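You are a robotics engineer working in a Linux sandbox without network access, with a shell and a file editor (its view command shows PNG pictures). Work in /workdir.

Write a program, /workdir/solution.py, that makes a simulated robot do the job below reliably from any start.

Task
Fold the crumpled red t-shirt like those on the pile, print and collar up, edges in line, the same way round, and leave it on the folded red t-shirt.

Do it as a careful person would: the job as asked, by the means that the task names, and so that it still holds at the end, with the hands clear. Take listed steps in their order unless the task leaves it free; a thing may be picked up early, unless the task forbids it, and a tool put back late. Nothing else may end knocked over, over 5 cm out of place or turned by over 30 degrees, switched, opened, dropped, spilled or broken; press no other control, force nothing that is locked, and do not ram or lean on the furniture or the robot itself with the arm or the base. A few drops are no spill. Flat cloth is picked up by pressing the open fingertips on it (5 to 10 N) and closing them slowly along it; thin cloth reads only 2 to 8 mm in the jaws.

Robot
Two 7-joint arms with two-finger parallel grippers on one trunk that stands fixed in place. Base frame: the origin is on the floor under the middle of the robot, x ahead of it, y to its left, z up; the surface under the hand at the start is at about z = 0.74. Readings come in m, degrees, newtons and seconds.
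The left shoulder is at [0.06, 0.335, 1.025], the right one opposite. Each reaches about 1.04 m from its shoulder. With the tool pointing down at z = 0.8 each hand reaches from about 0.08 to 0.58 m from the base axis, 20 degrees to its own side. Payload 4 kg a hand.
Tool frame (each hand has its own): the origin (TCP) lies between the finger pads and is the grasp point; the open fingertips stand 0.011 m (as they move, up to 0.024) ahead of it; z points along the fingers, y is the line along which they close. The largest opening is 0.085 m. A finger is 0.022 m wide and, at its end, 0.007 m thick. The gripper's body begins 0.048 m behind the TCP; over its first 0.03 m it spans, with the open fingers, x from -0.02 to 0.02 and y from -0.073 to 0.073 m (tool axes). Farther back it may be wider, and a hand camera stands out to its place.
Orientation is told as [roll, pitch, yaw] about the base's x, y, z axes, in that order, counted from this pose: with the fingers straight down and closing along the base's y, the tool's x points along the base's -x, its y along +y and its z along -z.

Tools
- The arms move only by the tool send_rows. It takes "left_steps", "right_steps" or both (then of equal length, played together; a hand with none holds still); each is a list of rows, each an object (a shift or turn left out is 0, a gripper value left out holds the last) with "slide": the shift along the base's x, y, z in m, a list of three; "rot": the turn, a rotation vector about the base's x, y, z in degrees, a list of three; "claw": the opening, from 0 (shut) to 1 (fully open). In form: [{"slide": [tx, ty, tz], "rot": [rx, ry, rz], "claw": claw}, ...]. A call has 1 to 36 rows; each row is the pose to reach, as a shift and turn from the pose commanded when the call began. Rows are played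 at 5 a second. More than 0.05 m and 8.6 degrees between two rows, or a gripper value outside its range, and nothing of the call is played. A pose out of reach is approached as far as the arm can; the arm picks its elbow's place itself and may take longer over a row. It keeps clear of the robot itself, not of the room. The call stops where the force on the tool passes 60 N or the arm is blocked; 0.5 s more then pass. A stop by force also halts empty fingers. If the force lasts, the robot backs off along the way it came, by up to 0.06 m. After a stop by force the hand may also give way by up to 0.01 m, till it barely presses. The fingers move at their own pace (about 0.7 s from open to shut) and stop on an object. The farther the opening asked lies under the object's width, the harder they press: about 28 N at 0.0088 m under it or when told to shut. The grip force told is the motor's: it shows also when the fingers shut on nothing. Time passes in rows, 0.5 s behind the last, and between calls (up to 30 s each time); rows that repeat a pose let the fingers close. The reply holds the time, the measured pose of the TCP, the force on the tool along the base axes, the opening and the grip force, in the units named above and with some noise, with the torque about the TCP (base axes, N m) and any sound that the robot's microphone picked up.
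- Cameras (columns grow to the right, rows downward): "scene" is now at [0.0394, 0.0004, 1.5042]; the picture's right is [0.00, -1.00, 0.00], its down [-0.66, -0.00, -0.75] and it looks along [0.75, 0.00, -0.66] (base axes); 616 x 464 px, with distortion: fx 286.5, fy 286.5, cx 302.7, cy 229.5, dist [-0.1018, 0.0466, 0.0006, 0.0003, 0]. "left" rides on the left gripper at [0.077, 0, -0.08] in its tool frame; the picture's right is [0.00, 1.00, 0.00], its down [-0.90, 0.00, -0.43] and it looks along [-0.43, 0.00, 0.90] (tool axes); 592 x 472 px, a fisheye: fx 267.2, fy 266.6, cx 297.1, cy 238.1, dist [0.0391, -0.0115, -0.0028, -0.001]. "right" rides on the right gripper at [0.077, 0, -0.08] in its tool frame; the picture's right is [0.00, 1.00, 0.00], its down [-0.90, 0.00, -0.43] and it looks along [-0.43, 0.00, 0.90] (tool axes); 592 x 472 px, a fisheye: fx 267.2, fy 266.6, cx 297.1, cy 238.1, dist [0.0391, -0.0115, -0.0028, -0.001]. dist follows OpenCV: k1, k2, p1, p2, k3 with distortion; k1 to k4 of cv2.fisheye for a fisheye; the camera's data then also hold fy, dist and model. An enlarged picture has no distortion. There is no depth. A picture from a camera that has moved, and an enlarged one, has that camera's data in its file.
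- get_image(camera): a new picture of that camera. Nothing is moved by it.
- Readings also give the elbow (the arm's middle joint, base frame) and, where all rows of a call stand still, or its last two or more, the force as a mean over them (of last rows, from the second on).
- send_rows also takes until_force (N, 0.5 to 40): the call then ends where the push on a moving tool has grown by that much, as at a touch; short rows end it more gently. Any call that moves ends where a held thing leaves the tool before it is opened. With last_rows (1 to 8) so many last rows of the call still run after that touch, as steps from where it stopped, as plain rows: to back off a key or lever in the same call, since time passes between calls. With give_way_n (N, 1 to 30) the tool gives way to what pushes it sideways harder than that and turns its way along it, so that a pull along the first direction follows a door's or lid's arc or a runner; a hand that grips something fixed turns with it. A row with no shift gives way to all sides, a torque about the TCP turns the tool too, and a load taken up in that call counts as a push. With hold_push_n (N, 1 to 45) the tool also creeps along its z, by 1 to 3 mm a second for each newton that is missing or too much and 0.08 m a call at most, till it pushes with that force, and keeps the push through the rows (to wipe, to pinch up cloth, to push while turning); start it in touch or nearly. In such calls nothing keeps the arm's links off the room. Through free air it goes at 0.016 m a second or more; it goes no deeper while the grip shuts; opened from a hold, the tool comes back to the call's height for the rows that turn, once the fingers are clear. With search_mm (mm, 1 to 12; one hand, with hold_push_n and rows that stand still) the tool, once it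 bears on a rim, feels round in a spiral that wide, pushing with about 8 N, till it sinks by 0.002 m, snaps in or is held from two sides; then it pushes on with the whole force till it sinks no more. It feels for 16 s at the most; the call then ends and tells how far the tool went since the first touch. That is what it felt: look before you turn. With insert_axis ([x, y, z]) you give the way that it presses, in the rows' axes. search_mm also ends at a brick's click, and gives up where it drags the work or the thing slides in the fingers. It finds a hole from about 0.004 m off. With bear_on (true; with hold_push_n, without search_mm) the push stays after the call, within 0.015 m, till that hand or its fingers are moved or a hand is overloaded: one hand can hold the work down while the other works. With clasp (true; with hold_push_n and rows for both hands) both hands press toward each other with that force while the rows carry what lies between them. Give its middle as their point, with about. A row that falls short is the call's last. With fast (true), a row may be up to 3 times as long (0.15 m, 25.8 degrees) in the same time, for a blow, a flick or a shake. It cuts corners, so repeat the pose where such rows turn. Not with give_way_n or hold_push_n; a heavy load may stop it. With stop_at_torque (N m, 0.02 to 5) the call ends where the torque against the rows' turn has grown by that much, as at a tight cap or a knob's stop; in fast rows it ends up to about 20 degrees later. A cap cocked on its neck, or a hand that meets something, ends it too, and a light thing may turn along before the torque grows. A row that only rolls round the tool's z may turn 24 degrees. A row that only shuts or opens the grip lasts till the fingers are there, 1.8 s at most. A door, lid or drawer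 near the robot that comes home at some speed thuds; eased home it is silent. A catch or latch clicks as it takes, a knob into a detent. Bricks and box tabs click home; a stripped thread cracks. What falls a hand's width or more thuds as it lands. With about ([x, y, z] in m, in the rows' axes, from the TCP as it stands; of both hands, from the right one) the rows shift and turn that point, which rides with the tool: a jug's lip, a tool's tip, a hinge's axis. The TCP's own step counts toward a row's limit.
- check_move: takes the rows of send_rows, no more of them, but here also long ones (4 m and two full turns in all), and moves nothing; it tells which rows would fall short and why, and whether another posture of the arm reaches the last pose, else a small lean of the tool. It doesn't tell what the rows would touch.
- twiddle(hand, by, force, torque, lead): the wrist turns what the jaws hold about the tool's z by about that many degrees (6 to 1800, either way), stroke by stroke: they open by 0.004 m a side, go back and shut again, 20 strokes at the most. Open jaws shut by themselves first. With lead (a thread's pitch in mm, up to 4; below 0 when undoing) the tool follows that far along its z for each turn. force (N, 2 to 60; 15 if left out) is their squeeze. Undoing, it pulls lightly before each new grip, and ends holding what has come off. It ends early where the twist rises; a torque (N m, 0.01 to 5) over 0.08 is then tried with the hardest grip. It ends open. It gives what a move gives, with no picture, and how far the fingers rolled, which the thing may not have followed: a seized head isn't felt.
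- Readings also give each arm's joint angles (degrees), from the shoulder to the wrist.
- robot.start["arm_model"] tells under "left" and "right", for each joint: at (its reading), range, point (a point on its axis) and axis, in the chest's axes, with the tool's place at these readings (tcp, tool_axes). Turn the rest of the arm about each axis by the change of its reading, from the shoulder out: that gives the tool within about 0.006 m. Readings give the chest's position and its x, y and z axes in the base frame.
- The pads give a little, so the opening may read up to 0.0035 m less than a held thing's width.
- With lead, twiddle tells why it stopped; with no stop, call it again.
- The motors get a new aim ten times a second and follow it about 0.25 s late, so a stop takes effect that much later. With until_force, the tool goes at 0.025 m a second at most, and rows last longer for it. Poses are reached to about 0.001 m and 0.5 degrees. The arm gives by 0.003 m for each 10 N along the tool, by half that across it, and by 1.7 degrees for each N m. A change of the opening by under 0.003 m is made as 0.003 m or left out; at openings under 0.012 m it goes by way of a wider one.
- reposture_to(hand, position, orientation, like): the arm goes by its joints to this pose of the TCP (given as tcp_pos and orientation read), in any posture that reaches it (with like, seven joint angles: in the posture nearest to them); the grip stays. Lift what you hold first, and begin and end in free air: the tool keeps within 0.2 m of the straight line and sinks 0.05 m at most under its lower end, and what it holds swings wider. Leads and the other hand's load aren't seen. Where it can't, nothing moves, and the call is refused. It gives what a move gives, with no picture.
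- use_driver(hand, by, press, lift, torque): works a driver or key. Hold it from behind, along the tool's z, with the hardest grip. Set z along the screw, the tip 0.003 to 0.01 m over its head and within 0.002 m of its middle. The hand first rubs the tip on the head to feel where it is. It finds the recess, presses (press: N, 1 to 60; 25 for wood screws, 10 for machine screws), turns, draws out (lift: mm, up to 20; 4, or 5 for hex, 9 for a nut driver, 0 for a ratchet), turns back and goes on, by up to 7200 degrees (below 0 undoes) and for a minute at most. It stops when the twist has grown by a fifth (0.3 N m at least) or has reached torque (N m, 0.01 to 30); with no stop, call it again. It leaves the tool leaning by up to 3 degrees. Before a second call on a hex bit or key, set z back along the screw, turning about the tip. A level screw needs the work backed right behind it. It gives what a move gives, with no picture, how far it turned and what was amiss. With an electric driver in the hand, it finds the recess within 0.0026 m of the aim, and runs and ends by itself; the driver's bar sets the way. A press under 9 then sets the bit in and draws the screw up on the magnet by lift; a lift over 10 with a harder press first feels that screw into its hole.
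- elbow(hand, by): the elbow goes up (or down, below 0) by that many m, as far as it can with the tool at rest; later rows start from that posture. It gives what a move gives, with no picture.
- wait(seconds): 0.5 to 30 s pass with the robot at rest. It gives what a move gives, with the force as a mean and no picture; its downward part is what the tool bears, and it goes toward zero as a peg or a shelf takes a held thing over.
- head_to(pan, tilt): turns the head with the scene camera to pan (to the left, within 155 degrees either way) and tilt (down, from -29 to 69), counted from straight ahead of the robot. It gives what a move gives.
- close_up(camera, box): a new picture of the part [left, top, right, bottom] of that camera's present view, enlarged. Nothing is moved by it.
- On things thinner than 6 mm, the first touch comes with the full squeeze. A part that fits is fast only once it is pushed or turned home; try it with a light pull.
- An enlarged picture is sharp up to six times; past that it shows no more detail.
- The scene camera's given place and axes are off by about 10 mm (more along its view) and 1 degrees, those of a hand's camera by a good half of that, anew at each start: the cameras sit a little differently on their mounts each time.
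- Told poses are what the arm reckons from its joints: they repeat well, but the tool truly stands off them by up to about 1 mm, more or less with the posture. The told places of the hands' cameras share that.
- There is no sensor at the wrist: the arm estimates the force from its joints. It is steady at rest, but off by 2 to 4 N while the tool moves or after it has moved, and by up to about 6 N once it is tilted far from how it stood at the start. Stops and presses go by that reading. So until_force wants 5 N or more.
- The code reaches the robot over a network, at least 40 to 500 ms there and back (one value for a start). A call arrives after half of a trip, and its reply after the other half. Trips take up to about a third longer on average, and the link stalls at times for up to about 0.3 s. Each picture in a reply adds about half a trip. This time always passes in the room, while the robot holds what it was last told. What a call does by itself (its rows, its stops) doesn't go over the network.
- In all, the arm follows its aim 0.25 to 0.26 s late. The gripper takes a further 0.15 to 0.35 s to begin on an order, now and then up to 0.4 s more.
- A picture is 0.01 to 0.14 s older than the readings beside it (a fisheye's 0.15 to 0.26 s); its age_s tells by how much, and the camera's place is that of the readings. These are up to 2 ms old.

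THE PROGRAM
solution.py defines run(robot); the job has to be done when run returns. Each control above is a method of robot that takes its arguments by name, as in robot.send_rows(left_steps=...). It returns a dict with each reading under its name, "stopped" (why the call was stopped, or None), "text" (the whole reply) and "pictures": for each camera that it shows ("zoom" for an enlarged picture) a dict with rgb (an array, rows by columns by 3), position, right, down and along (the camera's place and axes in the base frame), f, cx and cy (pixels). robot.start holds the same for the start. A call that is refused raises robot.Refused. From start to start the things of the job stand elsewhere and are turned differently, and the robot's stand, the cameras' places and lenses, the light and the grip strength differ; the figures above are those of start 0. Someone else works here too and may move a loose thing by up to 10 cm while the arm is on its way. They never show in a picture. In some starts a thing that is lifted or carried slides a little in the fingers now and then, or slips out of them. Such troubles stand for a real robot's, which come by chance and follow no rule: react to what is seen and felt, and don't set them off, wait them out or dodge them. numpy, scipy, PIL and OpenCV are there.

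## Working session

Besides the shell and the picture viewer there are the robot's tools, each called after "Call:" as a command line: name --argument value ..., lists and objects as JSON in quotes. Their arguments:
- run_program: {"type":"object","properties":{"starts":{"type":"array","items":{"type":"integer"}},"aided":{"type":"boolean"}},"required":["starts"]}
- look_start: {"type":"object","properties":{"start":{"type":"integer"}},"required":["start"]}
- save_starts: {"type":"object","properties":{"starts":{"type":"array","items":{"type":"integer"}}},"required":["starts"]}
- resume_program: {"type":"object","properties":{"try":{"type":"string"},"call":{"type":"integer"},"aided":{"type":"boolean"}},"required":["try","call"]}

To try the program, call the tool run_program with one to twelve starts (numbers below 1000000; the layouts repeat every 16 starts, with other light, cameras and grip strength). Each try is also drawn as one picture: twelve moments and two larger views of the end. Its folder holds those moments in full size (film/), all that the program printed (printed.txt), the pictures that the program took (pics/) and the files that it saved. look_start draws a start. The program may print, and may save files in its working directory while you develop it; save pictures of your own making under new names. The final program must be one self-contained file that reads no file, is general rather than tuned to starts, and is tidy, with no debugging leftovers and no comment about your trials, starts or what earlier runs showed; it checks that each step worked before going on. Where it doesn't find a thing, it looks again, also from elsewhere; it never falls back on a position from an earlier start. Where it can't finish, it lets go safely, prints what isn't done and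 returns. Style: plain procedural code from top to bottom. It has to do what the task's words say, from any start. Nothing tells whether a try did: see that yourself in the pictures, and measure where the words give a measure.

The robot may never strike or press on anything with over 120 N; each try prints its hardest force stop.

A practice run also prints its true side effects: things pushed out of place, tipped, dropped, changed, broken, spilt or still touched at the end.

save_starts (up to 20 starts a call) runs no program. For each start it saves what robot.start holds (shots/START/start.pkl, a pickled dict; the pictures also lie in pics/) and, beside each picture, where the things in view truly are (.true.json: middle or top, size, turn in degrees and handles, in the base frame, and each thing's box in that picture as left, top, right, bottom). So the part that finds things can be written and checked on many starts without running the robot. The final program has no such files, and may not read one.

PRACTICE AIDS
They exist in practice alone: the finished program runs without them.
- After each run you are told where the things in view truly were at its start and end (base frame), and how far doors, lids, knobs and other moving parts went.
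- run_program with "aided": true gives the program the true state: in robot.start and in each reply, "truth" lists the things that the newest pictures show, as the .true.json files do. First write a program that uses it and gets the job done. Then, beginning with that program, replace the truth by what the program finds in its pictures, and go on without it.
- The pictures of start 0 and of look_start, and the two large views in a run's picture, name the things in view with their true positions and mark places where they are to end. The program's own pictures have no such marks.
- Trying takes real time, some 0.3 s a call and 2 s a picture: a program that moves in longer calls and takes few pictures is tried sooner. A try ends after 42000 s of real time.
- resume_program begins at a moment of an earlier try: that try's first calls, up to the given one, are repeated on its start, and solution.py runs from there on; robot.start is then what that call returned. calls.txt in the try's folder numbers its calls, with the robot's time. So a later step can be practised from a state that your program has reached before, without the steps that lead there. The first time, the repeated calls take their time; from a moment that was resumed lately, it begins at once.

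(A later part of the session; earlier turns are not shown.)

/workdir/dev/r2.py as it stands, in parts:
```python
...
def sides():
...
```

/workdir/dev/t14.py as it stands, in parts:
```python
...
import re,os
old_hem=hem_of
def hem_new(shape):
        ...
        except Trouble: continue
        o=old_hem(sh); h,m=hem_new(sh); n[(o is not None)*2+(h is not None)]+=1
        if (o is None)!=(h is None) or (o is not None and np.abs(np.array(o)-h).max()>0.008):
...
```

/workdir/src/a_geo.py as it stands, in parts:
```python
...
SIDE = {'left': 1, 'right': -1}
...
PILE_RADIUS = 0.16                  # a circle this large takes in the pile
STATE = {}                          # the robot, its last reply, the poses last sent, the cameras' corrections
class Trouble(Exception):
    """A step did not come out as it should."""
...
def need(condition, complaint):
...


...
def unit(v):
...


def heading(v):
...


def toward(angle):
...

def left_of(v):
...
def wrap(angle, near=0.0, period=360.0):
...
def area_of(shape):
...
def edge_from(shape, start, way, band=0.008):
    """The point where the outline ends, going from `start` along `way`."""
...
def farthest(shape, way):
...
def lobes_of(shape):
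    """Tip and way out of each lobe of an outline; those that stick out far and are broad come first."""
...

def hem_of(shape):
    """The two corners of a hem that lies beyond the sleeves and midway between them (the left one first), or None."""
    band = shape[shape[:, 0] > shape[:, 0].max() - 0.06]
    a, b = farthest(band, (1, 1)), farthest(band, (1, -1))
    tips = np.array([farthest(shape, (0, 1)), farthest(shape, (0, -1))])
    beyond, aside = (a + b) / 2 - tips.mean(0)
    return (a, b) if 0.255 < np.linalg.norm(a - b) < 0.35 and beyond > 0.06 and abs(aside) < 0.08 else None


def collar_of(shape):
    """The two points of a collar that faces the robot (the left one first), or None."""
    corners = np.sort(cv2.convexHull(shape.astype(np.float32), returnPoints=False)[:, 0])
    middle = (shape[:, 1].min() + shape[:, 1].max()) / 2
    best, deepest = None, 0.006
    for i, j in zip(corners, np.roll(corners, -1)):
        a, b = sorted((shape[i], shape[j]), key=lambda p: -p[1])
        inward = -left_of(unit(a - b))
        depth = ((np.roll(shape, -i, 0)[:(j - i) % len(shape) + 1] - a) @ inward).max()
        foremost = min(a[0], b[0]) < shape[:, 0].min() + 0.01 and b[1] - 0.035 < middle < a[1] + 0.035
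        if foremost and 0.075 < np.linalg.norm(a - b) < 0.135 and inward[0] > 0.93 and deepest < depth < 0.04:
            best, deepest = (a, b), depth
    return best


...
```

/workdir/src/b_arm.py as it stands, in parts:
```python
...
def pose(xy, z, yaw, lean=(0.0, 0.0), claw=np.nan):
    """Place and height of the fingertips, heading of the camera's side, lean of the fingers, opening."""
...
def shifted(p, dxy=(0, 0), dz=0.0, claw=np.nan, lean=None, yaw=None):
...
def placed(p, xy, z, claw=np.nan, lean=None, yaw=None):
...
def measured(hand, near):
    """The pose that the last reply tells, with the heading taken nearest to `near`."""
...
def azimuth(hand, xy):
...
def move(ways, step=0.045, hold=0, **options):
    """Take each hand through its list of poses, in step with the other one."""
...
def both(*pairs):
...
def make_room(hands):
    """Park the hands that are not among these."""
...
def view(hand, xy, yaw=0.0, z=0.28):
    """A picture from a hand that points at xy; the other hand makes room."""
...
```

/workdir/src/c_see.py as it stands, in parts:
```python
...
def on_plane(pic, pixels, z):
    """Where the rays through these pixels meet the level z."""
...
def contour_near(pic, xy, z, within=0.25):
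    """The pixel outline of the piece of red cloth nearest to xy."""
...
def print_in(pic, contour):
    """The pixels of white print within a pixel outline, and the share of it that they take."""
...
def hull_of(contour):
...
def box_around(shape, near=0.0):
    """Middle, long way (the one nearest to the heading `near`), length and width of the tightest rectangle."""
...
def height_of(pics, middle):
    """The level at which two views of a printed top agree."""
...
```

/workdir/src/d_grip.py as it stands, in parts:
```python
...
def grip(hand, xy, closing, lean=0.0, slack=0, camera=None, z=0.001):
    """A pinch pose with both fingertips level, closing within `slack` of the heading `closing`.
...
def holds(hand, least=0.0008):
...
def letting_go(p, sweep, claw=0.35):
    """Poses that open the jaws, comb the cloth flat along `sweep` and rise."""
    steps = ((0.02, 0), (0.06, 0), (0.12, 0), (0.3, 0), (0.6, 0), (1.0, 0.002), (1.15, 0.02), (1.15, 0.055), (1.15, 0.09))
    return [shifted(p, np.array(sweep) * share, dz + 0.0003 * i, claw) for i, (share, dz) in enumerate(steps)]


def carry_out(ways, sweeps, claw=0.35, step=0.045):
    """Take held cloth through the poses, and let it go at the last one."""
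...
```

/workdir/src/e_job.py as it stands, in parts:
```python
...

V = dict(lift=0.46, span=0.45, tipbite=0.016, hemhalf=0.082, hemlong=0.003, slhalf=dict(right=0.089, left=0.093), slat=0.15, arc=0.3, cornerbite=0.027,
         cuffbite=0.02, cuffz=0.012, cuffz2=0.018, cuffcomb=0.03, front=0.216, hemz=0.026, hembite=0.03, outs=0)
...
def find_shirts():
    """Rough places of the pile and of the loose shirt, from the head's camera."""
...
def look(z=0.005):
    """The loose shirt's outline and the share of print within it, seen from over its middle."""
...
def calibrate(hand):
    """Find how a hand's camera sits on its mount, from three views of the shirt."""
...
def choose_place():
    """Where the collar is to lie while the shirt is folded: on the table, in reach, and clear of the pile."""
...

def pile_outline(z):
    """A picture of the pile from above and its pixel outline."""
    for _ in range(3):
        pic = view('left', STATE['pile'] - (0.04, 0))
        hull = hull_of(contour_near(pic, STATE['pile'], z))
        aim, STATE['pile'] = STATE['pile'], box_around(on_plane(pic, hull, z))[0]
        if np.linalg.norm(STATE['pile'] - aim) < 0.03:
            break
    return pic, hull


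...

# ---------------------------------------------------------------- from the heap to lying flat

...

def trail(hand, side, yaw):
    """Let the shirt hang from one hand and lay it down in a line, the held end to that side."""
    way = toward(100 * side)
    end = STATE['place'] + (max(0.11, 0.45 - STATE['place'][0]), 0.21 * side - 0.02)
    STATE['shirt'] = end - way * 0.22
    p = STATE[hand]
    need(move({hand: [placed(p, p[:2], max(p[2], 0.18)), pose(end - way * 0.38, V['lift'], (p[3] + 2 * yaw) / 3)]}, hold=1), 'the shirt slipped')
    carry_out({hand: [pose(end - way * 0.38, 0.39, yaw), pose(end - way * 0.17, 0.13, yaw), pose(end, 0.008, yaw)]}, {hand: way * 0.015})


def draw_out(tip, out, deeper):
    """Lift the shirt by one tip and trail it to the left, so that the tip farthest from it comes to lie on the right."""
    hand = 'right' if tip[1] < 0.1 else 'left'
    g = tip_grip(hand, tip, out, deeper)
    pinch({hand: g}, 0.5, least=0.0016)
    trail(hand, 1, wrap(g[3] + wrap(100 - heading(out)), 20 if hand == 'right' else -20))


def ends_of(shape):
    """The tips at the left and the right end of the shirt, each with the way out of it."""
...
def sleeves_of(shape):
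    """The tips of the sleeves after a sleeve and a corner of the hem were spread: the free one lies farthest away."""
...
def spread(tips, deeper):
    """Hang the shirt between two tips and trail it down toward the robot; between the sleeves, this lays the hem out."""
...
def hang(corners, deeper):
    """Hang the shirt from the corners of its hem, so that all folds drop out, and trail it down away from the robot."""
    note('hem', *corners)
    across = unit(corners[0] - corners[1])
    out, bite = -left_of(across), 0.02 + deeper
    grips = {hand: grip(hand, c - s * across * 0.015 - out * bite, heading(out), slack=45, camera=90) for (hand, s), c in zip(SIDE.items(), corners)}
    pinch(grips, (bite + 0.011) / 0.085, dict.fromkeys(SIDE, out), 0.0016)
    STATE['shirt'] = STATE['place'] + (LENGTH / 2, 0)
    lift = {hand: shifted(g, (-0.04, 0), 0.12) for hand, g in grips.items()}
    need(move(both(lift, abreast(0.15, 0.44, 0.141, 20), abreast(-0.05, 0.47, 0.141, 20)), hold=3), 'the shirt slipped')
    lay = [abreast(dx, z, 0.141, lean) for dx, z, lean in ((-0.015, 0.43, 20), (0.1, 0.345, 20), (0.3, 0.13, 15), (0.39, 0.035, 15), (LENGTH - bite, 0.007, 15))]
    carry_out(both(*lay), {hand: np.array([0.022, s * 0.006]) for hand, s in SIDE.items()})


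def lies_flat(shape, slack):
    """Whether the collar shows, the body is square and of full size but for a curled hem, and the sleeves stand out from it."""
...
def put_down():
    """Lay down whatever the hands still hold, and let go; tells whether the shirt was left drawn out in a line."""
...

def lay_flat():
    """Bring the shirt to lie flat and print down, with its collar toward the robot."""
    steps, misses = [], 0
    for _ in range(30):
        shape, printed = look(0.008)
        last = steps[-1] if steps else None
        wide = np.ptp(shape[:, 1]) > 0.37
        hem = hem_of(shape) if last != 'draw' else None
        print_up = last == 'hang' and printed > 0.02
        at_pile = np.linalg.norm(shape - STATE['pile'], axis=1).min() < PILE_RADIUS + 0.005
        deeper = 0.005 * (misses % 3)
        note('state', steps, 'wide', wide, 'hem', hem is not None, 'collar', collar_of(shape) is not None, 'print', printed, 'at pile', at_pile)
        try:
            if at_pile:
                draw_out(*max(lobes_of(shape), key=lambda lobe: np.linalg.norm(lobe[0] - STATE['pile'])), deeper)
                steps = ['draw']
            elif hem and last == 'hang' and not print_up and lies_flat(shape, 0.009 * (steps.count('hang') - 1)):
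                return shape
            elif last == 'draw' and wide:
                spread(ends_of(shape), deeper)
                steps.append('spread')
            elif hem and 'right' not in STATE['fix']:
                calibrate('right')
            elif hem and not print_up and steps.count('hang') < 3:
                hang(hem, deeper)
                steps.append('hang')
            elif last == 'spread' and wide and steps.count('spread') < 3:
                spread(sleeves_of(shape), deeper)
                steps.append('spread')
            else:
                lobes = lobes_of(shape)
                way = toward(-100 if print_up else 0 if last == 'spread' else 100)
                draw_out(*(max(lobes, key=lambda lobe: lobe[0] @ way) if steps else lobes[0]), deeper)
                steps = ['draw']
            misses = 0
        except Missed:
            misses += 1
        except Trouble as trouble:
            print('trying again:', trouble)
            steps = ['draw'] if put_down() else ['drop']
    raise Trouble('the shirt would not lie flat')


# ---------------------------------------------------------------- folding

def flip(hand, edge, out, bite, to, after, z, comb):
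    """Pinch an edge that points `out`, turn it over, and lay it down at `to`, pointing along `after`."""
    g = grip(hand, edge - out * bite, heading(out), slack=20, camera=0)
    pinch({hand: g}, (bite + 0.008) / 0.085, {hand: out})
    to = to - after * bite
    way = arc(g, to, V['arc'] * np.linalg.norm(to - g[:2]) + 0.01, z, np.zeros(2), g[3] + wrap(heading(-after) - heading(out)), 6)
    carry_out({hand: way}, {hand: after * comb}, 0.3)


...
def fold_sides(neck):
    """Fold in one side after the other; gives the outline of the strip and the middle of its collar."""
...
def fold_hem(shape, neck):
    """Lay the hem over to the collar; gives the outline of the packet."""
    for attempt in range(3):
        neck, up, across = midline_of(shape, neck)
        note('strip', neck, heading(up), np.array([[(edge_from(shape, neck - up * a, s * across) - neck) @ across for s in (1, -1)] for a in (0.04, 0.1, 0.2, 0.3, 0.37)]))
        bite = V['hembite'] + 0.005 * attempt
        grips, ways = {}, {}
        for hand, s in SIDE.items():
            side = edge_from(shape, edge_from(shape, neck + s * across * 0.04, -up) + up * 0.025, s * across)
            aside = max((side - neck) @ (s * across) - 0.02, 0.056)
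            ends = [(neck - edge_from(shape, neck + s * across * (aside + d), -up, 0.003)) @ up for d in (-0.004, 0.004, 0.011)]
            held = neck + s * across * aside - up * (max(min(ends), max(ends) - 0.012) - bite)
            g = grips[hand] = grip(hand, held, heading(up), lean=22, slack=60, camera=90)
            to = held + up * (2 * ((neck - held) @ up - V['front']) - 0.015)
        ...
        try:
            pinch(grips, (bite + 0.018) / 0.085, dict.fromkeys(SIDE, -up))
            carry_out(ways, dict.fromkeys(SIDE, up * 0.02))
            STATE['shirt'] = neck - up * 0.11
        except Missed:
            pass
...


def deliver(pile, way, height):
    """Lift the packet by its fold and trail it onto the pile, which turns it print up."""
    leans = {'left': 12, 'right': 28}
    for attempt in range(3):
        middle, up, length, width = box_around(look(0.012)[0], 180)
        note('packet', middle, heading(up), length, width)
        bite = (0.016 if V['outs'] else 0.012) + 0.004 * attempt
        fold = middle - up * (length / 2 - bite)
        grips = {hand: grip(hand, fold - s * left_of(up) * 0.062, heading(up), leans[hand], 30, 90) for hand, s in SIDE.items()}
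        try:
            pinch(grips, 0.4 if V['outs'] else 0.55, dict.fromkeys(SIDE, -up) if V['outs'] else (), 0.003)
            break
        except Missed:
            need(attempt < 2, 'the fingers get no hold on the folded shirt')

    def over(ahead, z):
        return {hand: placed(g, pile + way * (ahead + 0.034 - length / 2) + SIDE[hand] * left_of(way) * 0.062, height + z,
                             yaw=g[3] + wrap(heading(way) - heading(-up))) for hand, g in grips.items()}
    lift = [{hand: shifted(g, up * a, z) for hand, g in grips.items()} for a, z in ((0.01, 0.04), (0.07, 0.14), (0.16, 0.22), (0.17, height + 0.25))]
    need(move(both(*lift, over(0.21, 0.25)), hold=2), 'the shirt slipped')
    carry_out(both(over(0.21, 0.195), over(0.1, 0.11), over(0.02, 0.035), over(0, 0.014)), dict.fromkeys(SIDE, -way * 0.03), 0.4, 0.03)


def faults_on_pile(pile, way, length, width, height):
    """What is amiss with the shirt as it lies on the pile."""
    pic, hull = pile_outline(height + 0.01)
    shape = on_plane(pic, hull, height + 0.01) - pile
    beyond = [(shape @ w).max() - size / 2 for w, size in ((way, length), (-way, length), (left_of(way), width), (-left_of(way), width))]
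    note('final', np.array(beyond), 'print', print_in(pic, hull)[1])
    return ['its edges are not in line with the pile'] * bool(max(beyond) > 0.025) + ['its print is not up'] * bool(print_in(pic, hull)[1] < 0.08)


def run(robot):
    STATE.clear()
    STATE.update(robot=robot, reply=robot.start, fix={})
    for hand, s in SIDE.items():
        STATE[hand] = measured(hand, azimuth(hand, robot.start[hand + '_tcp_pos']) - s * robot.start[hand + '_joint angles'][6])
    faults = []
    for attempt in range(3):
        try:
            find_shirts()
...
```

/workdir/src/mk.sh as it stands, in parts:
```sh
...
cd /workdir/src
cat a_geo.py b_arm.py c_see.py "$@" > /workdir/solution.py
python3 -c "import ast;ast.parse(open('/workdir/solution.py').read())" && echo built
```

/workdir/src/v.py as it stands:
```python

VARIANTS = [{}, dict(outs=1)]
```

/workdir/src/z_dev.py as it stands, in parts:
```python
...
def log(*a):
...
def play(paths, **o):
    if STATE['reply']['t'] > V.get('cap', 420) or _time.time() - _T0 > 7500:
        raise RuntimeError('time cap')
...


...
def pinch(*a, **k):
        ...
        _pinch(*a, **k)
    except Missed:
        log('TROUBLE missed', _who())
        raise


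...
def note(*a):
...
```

View /tmp/m.png

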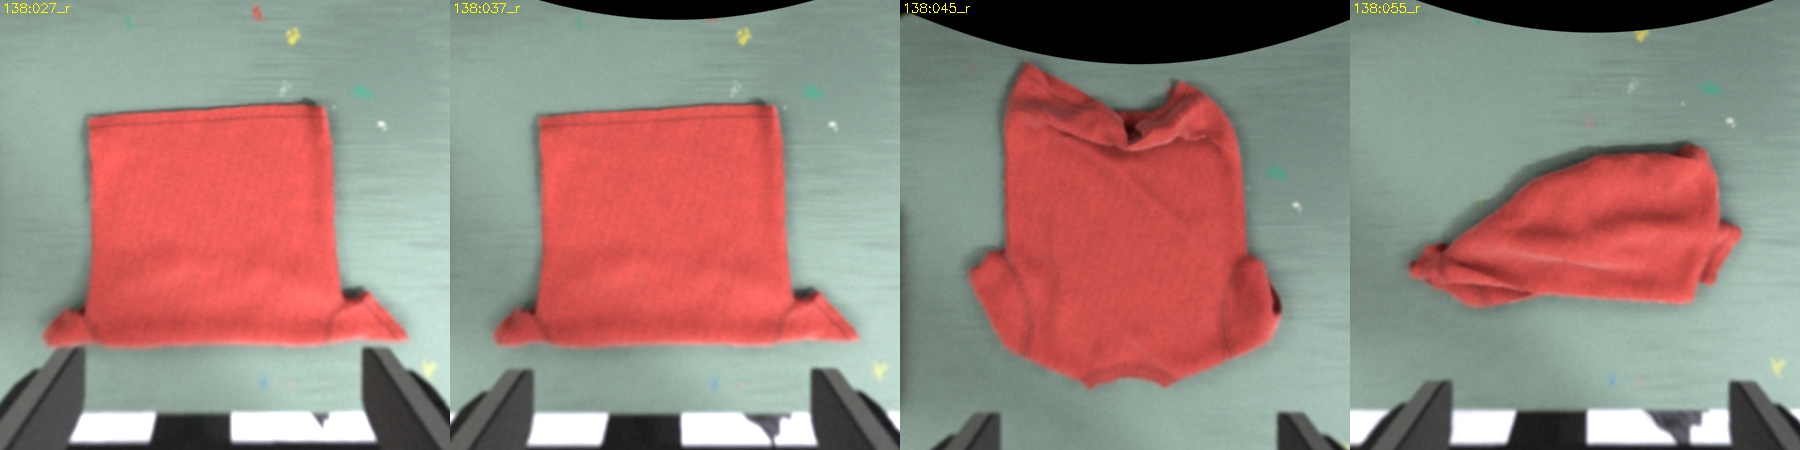

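```bash
cd /workdir/runs/031_start138 && grep -vE '^\s+pic' log.txt | grep -A7 -m1 'NOTE hem' | cut -c1-250; ls film; cd ../031_start130;  grep -vE '^\s+pic' log.txt | grep -A7 -m1 'NOTE hem' | cut -c1-60
```

```text
NOTE hem [0.657, 0.105] [0.673, -0.196]
[pinch<pinch<hang<lay_flat] t=69.6 real=919  | l 0.653 0.090 0.081 93 -0 -0 Fz=-0.8 w=0.0308 q=41,62,51,56,-44,79,-93 | r 0.668 -0.183 0.080 93 -0 -0 Fz=1.4 w=0.0312 q=-8,66,-62,58,55,81,51
[pinch<pinch<hang<lay_flat] t=73.1 real=1005  | l 0.638 0.089 0.003 93 -0 -0 Fz=-0.2 w=0.0024 q=42,65,47,64,-46,68,-90 | r 0.652 -0.183 0.003 93 0 -0 Fz=2.6 w=0.0028 q=-9,71,-59,66,58,72,46
[hang<lay_flat] t=77.6 real=1130  | l 0.301 0.074 0.470 90 -0 -20 Fz=-0.8 w=0.0024 q=81,-6,44,80,-12,93,-128 | r 0.300 -0.207 0.470 90 -0 20 Fz=0.9 w=0.0028 q=-76,28,-125,82,10,99,43
[carry_out<hang<lay_flat] t=84.9 real=1316  | l 0.796 0.081 0.099 90 11 -19 Fz=0.2 w=0.0292 q=23,67,44,38,-60,74,-84 | r 0.795 -0.216 0.099 90 9 16 Fz=1.1 w=0.0300 q=-12,73,-64,36,46,76,72
[view<look<lay_flat] t=88.6 real=1353  | r 0.590 -0.067 0.280 0 0 -0 Fz=3.0 w=0.0852 q=30,41,11,46,-7,93,-22 | l 0.460 0.450 0.280 -0 0 0 Fz=1.9 w=0.0352 q=-17,16,-1,88,0,76,16
NOTE state ['draw', 'spread', 'hang'] wide True hem False collar True print 0.0 at pile False
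[make_room<pinch<pinch<draw_out] t=91.6 real=1356  | r 0.461 -0.449 0.280 -0 0 0 Fz=1.2 w=0.0356 q=-4,16,17,89,-5,76,21
00_0s.png
01_13s.png
02_32s.png
03_53s.png
04_73s.png
05_98s.png
06_114s.png
07_141s.png
08_170s.png
09_203s.png
10_235s.png
11_276s.png
NOTE hem [0.646, 0.087] [0.688, -0.213]
[pinch<pinch<hang<lay_flat] t=61.4 real=786  | l 0.643 0.071
[pinch<pinch<hang<lay_flat] t=64.7 real=844  | l 0.628 0.069
[hang<lay_flat] t=69.1 real=943  | l 0.300 0.055 0.470 90 -0
[carry_out<hang<lay_flat] t=75.5 real=1110  | l 0.794 0.062 
[view<look<lay_flat] t=79.0 real=1114  | r 0.590 -0.086 0.28
REPOSTURE right t=82.0 [43.0, 44.0, 49.0, 50.0, -32.0, 97.0,
NOTE state ['draw', 'spread', 'hang'] wide True hem True col
```

```bash
cd /workdir/runs && python3 - <<'E'
import glob,re,collections
n=collections.Counter(); hits=[]
for f in sorted(glob.glob('02[3-9]_*/log.txt')+glob.glob('03*/log.txt')):
    L=[l for l in open(f) if l.startswith('[')]
    for a,b in zip(L,L[1:]):
        if a.startswith('[carry_out'):
            k=a[1:a.index(']')].split('<')[1]; n[k]+=1
            d=int(re.search(r'real=(\d+)',b).group(1))-int(re.search(r'real=(\d+)',a).group(1))
            if d>14: hits.append((f[:12],k,d))
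print(n); print(hits)
E
```

```text
Counter({'flip': 160, 'trail': 94, 'spread': 80, 'hang': 52, 'fold_hem': 38, 'deliver': 27, 'pull_hem': 15, 'fold_side': 2})
[('029_start103', 'hang', 95), ('029_start98/', 'flip', 18), ('030_start113', 'flip', 18), ('031_start138', 'hang', 37), ('031_start139', 'flip', 19), ('031_start144', 'fold_hem', 20)]
```

```bash
cd /workdir/src && cp e_job.py ../dev/e_job_031.py && python3 - <<'E'
def swap(t,a,b):
    assert a in t, a
    return t.replace(a,b)
def block(t,a,b,new):
    return t[:t.index(a)]+new+t[t.index(b):]
a=open('a_geo.py').read()
a=block(a,'def hem_of(','def collar_of(','''def hem_of(shape):
    """The two corners of a hem that faces away from the robot (the left one first), or None: a straight edge between two square sides."""
    best, least = None, 0.035
    for angle in range(-60, 61, 5):
        band = shape[shape @ toward(angle) > (shape @ toward(angle)).max() - 0.06]
        a, b = farthest(band, toward(angle + 45)), farthest(band, toward(angle - 45))
        across = unit(a - b)
        out = -left_of(across)
        if 0.26 < np.linalg.norm(a - b) < 0.345 and abs(wrap(heading(out) - angle)) < 5 and np.ptp(shape @ out) > 0.2:
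            bends = [1.5 * (edge_from(shape, p, out) - p) @ out for p in np.linspace(a, b, 7)[1:-1]]
            flares = [(edge_from(shape, c - out * d, s * across) - c) @ across for c, s in ((a, 1), (b, -1)) for d in (0.05, 0.1, 0.14)]
            if np.abs(bends + flares).max() < least:
                best, least = (a, b), np.abs(bends + flares).max()
    return best


''')
open('a_geo.py','w').write(a)

d=open('d_grip.py').read()
d=swap(d,"dz + 0.0003 * i, claw) for","dz + 0.0003 * i, claw if dz < 0.05 else 0.6) for")
open('d_grip.py','w').write(d)

e=open('e_job.py').read()
e=swap(e,"slhalf=dict(right=0.089, left=0.093)","slhalf=dict(right=0.088, left=0.09)")
e=swap(e,"hemhalf=0.082","hemhalf=0.079")
e=swap(e,"outs=0","press=0.0, shake=0")
e=swap(e,"{hand: np.array([0.022, s * 0.006]) for hand, s in SIDE.items()})","dict.fromkeys(SIDE, (0.022, 0)))")
e=block(e,'def pile_outline(','# ---------------------------------------------------------------- from the heap','''def pile_from_above():
    """A picture of the pile, its pixel outline, and the height of its top."""
    for _ in range(3):
        pic = view('left', STATE['pile'] - (0.04, 0))
        hull = hull_of(contour_near(pic, STATE['pile'], 0.055))
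        aim, STATE['pile'] = STATE['pile'], box_around(on_plane(pic, hull, 0.055))[0]
        if np.linalg.norm(STATE['pile'] - aim) < 0.03:
            break
    return pic, hull, height_of([pic, view('left', STATE['pile'] - (0.03, 0.15))], STATE['pile'])


def measure_pile():
    """Middle, way to the collar, length, width and height of the pile."""
    pic, hull, height = pile_from_above()
    middle, way, length, width = box_around(on_plane(pic, hull, height - 0.006))
    if length < width:
        way, length, width = left_of(way), width, length
    pixels, printed = print_in(pic, hull)
    need(printed > 0.05 and length < 0.27, 'the pile is not to be seen clearly')
    print_at = on_plane(pic, pixels, height).mean(0)
    note('pile', middle, heading(way), length, width, height, (middle - print_at) @ way, printed)
    return middle, way * np.sign((middle - print_at) @ way), length, width, height


''')
e=swap(e,'''    carry_out({hand: [pose(end - way * 0.38, 0.39, yaw)''','''    if shake:
        need(move({hand: [shifted(STATE[hand], dz=dz) for dz in (0.07, -0.03, -0.03) * 3 + (0,)]}, fast=True, hold=2), 'the shirt slipped')
    carry_out({hand: [pose(end - way * 0.38, 0.39, yaw)''')
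e=swap(e,"def trail(hand, side, yaw):","def trail(hand, side, yaw, shake=False):")
e=swap(e,"def draw_out(tip, out, deeper):","def draw_out(tip, out, deeper, shake=False):")
e=swap(e,"20 if hand == 'right' else -20))","20 if hand == 'right' else -20), shake)")
e=block(e,"def lay_flat():","# ---------------------------------------------------------------- folding",'''def lay_flat():
    """Bring the shirt to lie flat and print down, with its collar toward the robot."""
    steps, misses = [], 0
    for _ in range(30):
        shape, printed = look(0.008)
        last = steps[-1] if steps else None
        at_pile = np.linalg.norm(shape - STATE['pile'], axis=1).min() < PILE_RADIUS + 0.005
        wide = np.ptp(shape[:, 1]) > 0.37 and not at_pile
        print_up = last == 'hang' and printed > 0.02
        hem = None if at_pile or print_up else hem_of(shape)
        deeper = 0.005 * (misses % 3)
        note('state', steps, 'wide', wide, 'hem', hem is not None, 'collar', collar_of(shape) is not None, 'print', printed, 'at pile', at_pile)
        try:
            if hem and last == 'hang' and lies_flat(shape, 0.009 * (steps.count('hang') - 1)):
                return shape
            if hem and 'right' not in STATE['fix']:
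                calibrate('right')
            elif hem and steps.count('hang') < 3:
                hang(hem, deeper)
                steps.append('hang')
            elif wide and last in ('draw', 'spread') and steps.count('spread') < 3:
                spread(ends_of(shape) if last == 'draw' else sleeves_of(shape), deeper)
                steps.append('spread')
            else:
                lobes = lobes_of(shape)
                if last or at_pile:
                    way = toward(-100 if at_pile or print_up else {'draw': -100, 'spread': 0, 'hang': 100}[last])
                    lobes.sort(key=lambda lobe: -lobe[0] @ way)
                draw_out(*lobes[0], deeper, V['shake'] and last == 'draw')
                steps = ['draw']
            misses = 0
        except Missed:
            misses += 1
        except Trouble as trouble:
            print('trying again:', trouble)
            steps = ['draw'] if put_down() else []
    raise Trouble('the shirt would not lie flat')


''')
e=swap(e,'''    carry_out({hand: way}, {hand: after * comb}, 0.3)
''','''    if not move({hand: way + letting_go(way[-1], after * comb, 0.3)}):
        move({hand: letting_go(STATE[hand], (0, 0))})
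''')
e=block(e,"            side = edge_from(shape, edge_from(shape, neck + s * across * 0.04","            g = grips[hand] = grip(hand, held",'''            ends = [(neck - edge_from(shape, neck + s * across * aside, -up, 0.003)) @ up for aside in (0.053, 0.061, 0.068)]
            held = neck + s * across * 0.057 - up * (max(min(ends), max(ends) - 0.012) - bite)
''')
e=swap(e,"lean=22, slack=60, camera=90)","lean=22, slack=60, camera=90, z=0.001 - V['press'])")
e=block(e,"            pinch(grips, (bite + 0.018)","        except Missed:\n            pass\n        shape = look(0.012)",'''            pinch(grips, (bite + 0.018) / 0.085, dict.fromkeys(SIDE, -up), 0.0018 - 0.0004 * attempt)
            if move({hand: way[:3] for hand, way in ways.items()}) and all(holds(hand) for hand in SIDE):
                carry_out({hand: way[3:] for hand, way in ways.items()}, dict.fromkeys(SIDE, up * 0.02))
                STATE['shirt'] = neck - up * 0.11
            else:
                carry_out({hand: [way[0], shifted(grips[hand], dz=0.008)] for hand, way in ways.items()}, dict.fromkeys(SIDE, -up * 0.02))
''')
e=e[:e.index("def deliver(")]+'''def deliver(pile, way, height):
    """Lift the packet by its fold and trail it onto the pile, which turns it print up."""
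    leans = {'left': 12, 'right': 28}
    for attempt in range(4):
        shape = look(0.012)[0]
        middle, up, length, width = box_around(shape, 180)
        note('packet', middle, heading(up), area_of(shape) / (length * width), length, width)
        bite = 0.011 + 0.003 * attempt
        held = {hand: edge_from(shape, middle - s * left_of(up) * 0.062, -up) + up * bite for hand, s in SIDE.items()}
        grips = {hand: grip(hand, xy, heading(up), leans[hand], 30, 90) for hand, xy in held.items()}
        try:
            pinch(grips, (bite + 0.0125) / 0.0425, least=0.0058 - 0.001 * attempt)
            break
        except Missed:
            need(attempt < 3, 'the fingers get no hold on the folded shirt')

    def over(ahead, z):
        return {hand: placed(g, pile + way * (ahead + 0.021 + (held[hand] - middle) @ up) + SIDE[hand] * left_of(way) * 0.062, height + z,
                             yaw=g[3] + wrap(heading(way) - heading(-up))) for hand, g in grips.items()}
    lift = [{hand: shifted(g, up * a, z) for hand, g in grips.items()} for a, z in ((0.01, 0.04), (0.07, 0.14), (0.16, 0.22), (0.17, height + 0.25))]
    need(move(both(*lift, over(0.21, 0.25)), hold=2) and all(holds(hand) for hand in SIDE), 'the shirt slipped')
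    carry_out(both(over(0.21, 0.195), over(0.1, 0.11), over(0.02, 0.035), over(0, 0.014)), dict.fromkeys(SIDE, -way * 0.03), 0.4, 0.03)


def faults_on_pile(pile, way, length, width, height):
    """What is amiss with the shirt as it lies on the pile."""
    pic, hull, top = pile_from_above()
    STATE['pile'] = pile
    shape = on_plane(pic, hull, height + 0.018) - pile
    beyond = [(shape @ w).max() - size / 2 for w, size in ((way, length), (-way, length), (left_of(way), width), (-left_of(way), width))]
    pixels, printed = print_in(pic, hull)
    print_at = on_plane(pic, pixels, top).mean(0) - pile if printed > 0.12 else None
    note('final', np.array(beyond), 'print', printed, print_at if print_at is None else print_at @ np.c_[way, left_of(way)], 'thick', top - height)
    checks = {'the shirt is not on the pile': top > height + 0.008,
              "its edges are not in line with the pile's": max(beyond) < 0.022,
              'its print is not up and in the middle': print_at is not None and abs(print_at @ left_of(way)) < 0.025}
    return [fault for fault, passed in checks.items() if not passed]


def take_back(pile, way, height):
    """Lift whatever lies loose on the pile, and draw it out on the table."""
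    for ahead in (0.07, -0.07, 0.0):
        g = grip('left', pile + way * ahead, heading(way) + 90, slack=45, z=height + 0.003)
        try:
            pinch({'left': g}, 0.6, least=0.0016)
            trail('left', 1, -20)
            return
        except Missed:
            pass


def run(robot):
    STATE.clear()
    STATE.update(robot=robot, reply=robot.start, fix={})
    for hand, s in SIDE.items():
        STATE[hand] = measured(hand, azimuth(hand, robot.start[hand + '_tcp_pos']) - s * robot.start[hand + '_joint angles'][6])
    for attempts_left in (2, 1, 0):
        try:
            find_shirts()
            if 'place' not in STATE:
                choose_place()
            neck = np.mean(collar_of(lay_flat()), 0)
            calibrate('left')
            calibrate('right')
            fold_hem(*fold_sides(neck))
            pile, way, length, width, height = measure_pile()
            deliver(pile, way, height)
            faults = faults_on_pile(pile, way, length, width, height) + ['test'] * (V.get('redo', 0) and attempts_left == 2)
            if not faults or not attempts_left:
                break
            print('trying again:', '; '.join(faults))
            take_back(pile, way, height)
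        except Trouble as trouble:
            faults = [str(trouble)]
            put_down()
    make_room([])
    print('not done: ' + '; '.join(faults) if faults else 'the shirt lies folded on the pile')
'''
open('e_job.py','w').write(e)
E
echo "
VARIANTS = [dict(redo=1, cap=640), dict(redo=1, cap=640, press=0.0015, shake=1)]" > v.py
sed -i 's/_T0 > 7500/_T0 > 14000/' z_dev.py
./mk.sh d_grip.py e_job.py v.py z_dev.py; cd ../dev; sed -i "s/^old_hem=hem_of/exec(open('\/workdir\/dev\/old_hem.py').read())/; s/h,m=hem_new(sh)/h=hem_of(sh)/" t14.py; cat > old_hem.py <<'E'
def old_hem(shape):
    band = shape[shape[:, 0] > shape[:, 0].max() - 0.06]
    a, b = farthest(band, (1, 1)), farthest(band, (1, -1))
    tips = np.array([farthest(shape, (0, 1)), farthest(shape, (0, -1))])
    beyond, aside = (a + b) / 2 - tips.mean(0)
    return (a, b) if 0.255 < np.linalg.norm(a - b) < 0.35 and beyond > 0.06 and abs(aside) < 0.08 else None
E
python3 t14.py; python3 t10.py 0 5 8 12 2>&1 | head -40; grep -h NOTE /tmp/mk/log0.txt | cut -c1-150 | tail -12
```

```text
built
[100, 1, 11, 105] 13
start 0
not done: the hem does not stay folded
  t 460 calls 177
start 5
not done: the hem does not stay folded
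  t 453 calls 177
start 8
not done: the hem does not stay folded
  t 457 calls 177
start 12
not done: the hem does not stay folded
  t 456 calls 177
NOTE fix right [4.262, -3.165, 4.628, 6.417, -4.172, 5.904]
NOTE flip sleeve right 0.198
NOTE flip sleeve right 0.086
NOTE flip corner right [0.383, 0.146] 9.882
NOTE flip corner right [0.436, 0.074] 45.458
NOTE flip sleeve left 0.2
NOTE flip sleeve left 0.088
NOTE flip corner left [0.381, 0.151] -9.942
NOTE flip corner left [0.435, 0.079] -43.891
NOTE strip [0.436, -0.028] 179.98 [[0.085, -0.084], [0.083, -0.083], [0.081, -0.081], [0.079, -0.079], [0.077, -0.077]]
NOTE strip [0.44, -0.028] 179.944 [[0.083, -0.083], [0.082, -0.082], [0.079, -0.079], [0.077, -0.077], [0.076, -0.076]]
NOTE strip [0.44, -0.028] 179.918 [[0.083, -0.083], [0.082, -0.082], [0.079, -0.079], [0.077, -0.077], [0.076, -0.076]]
```

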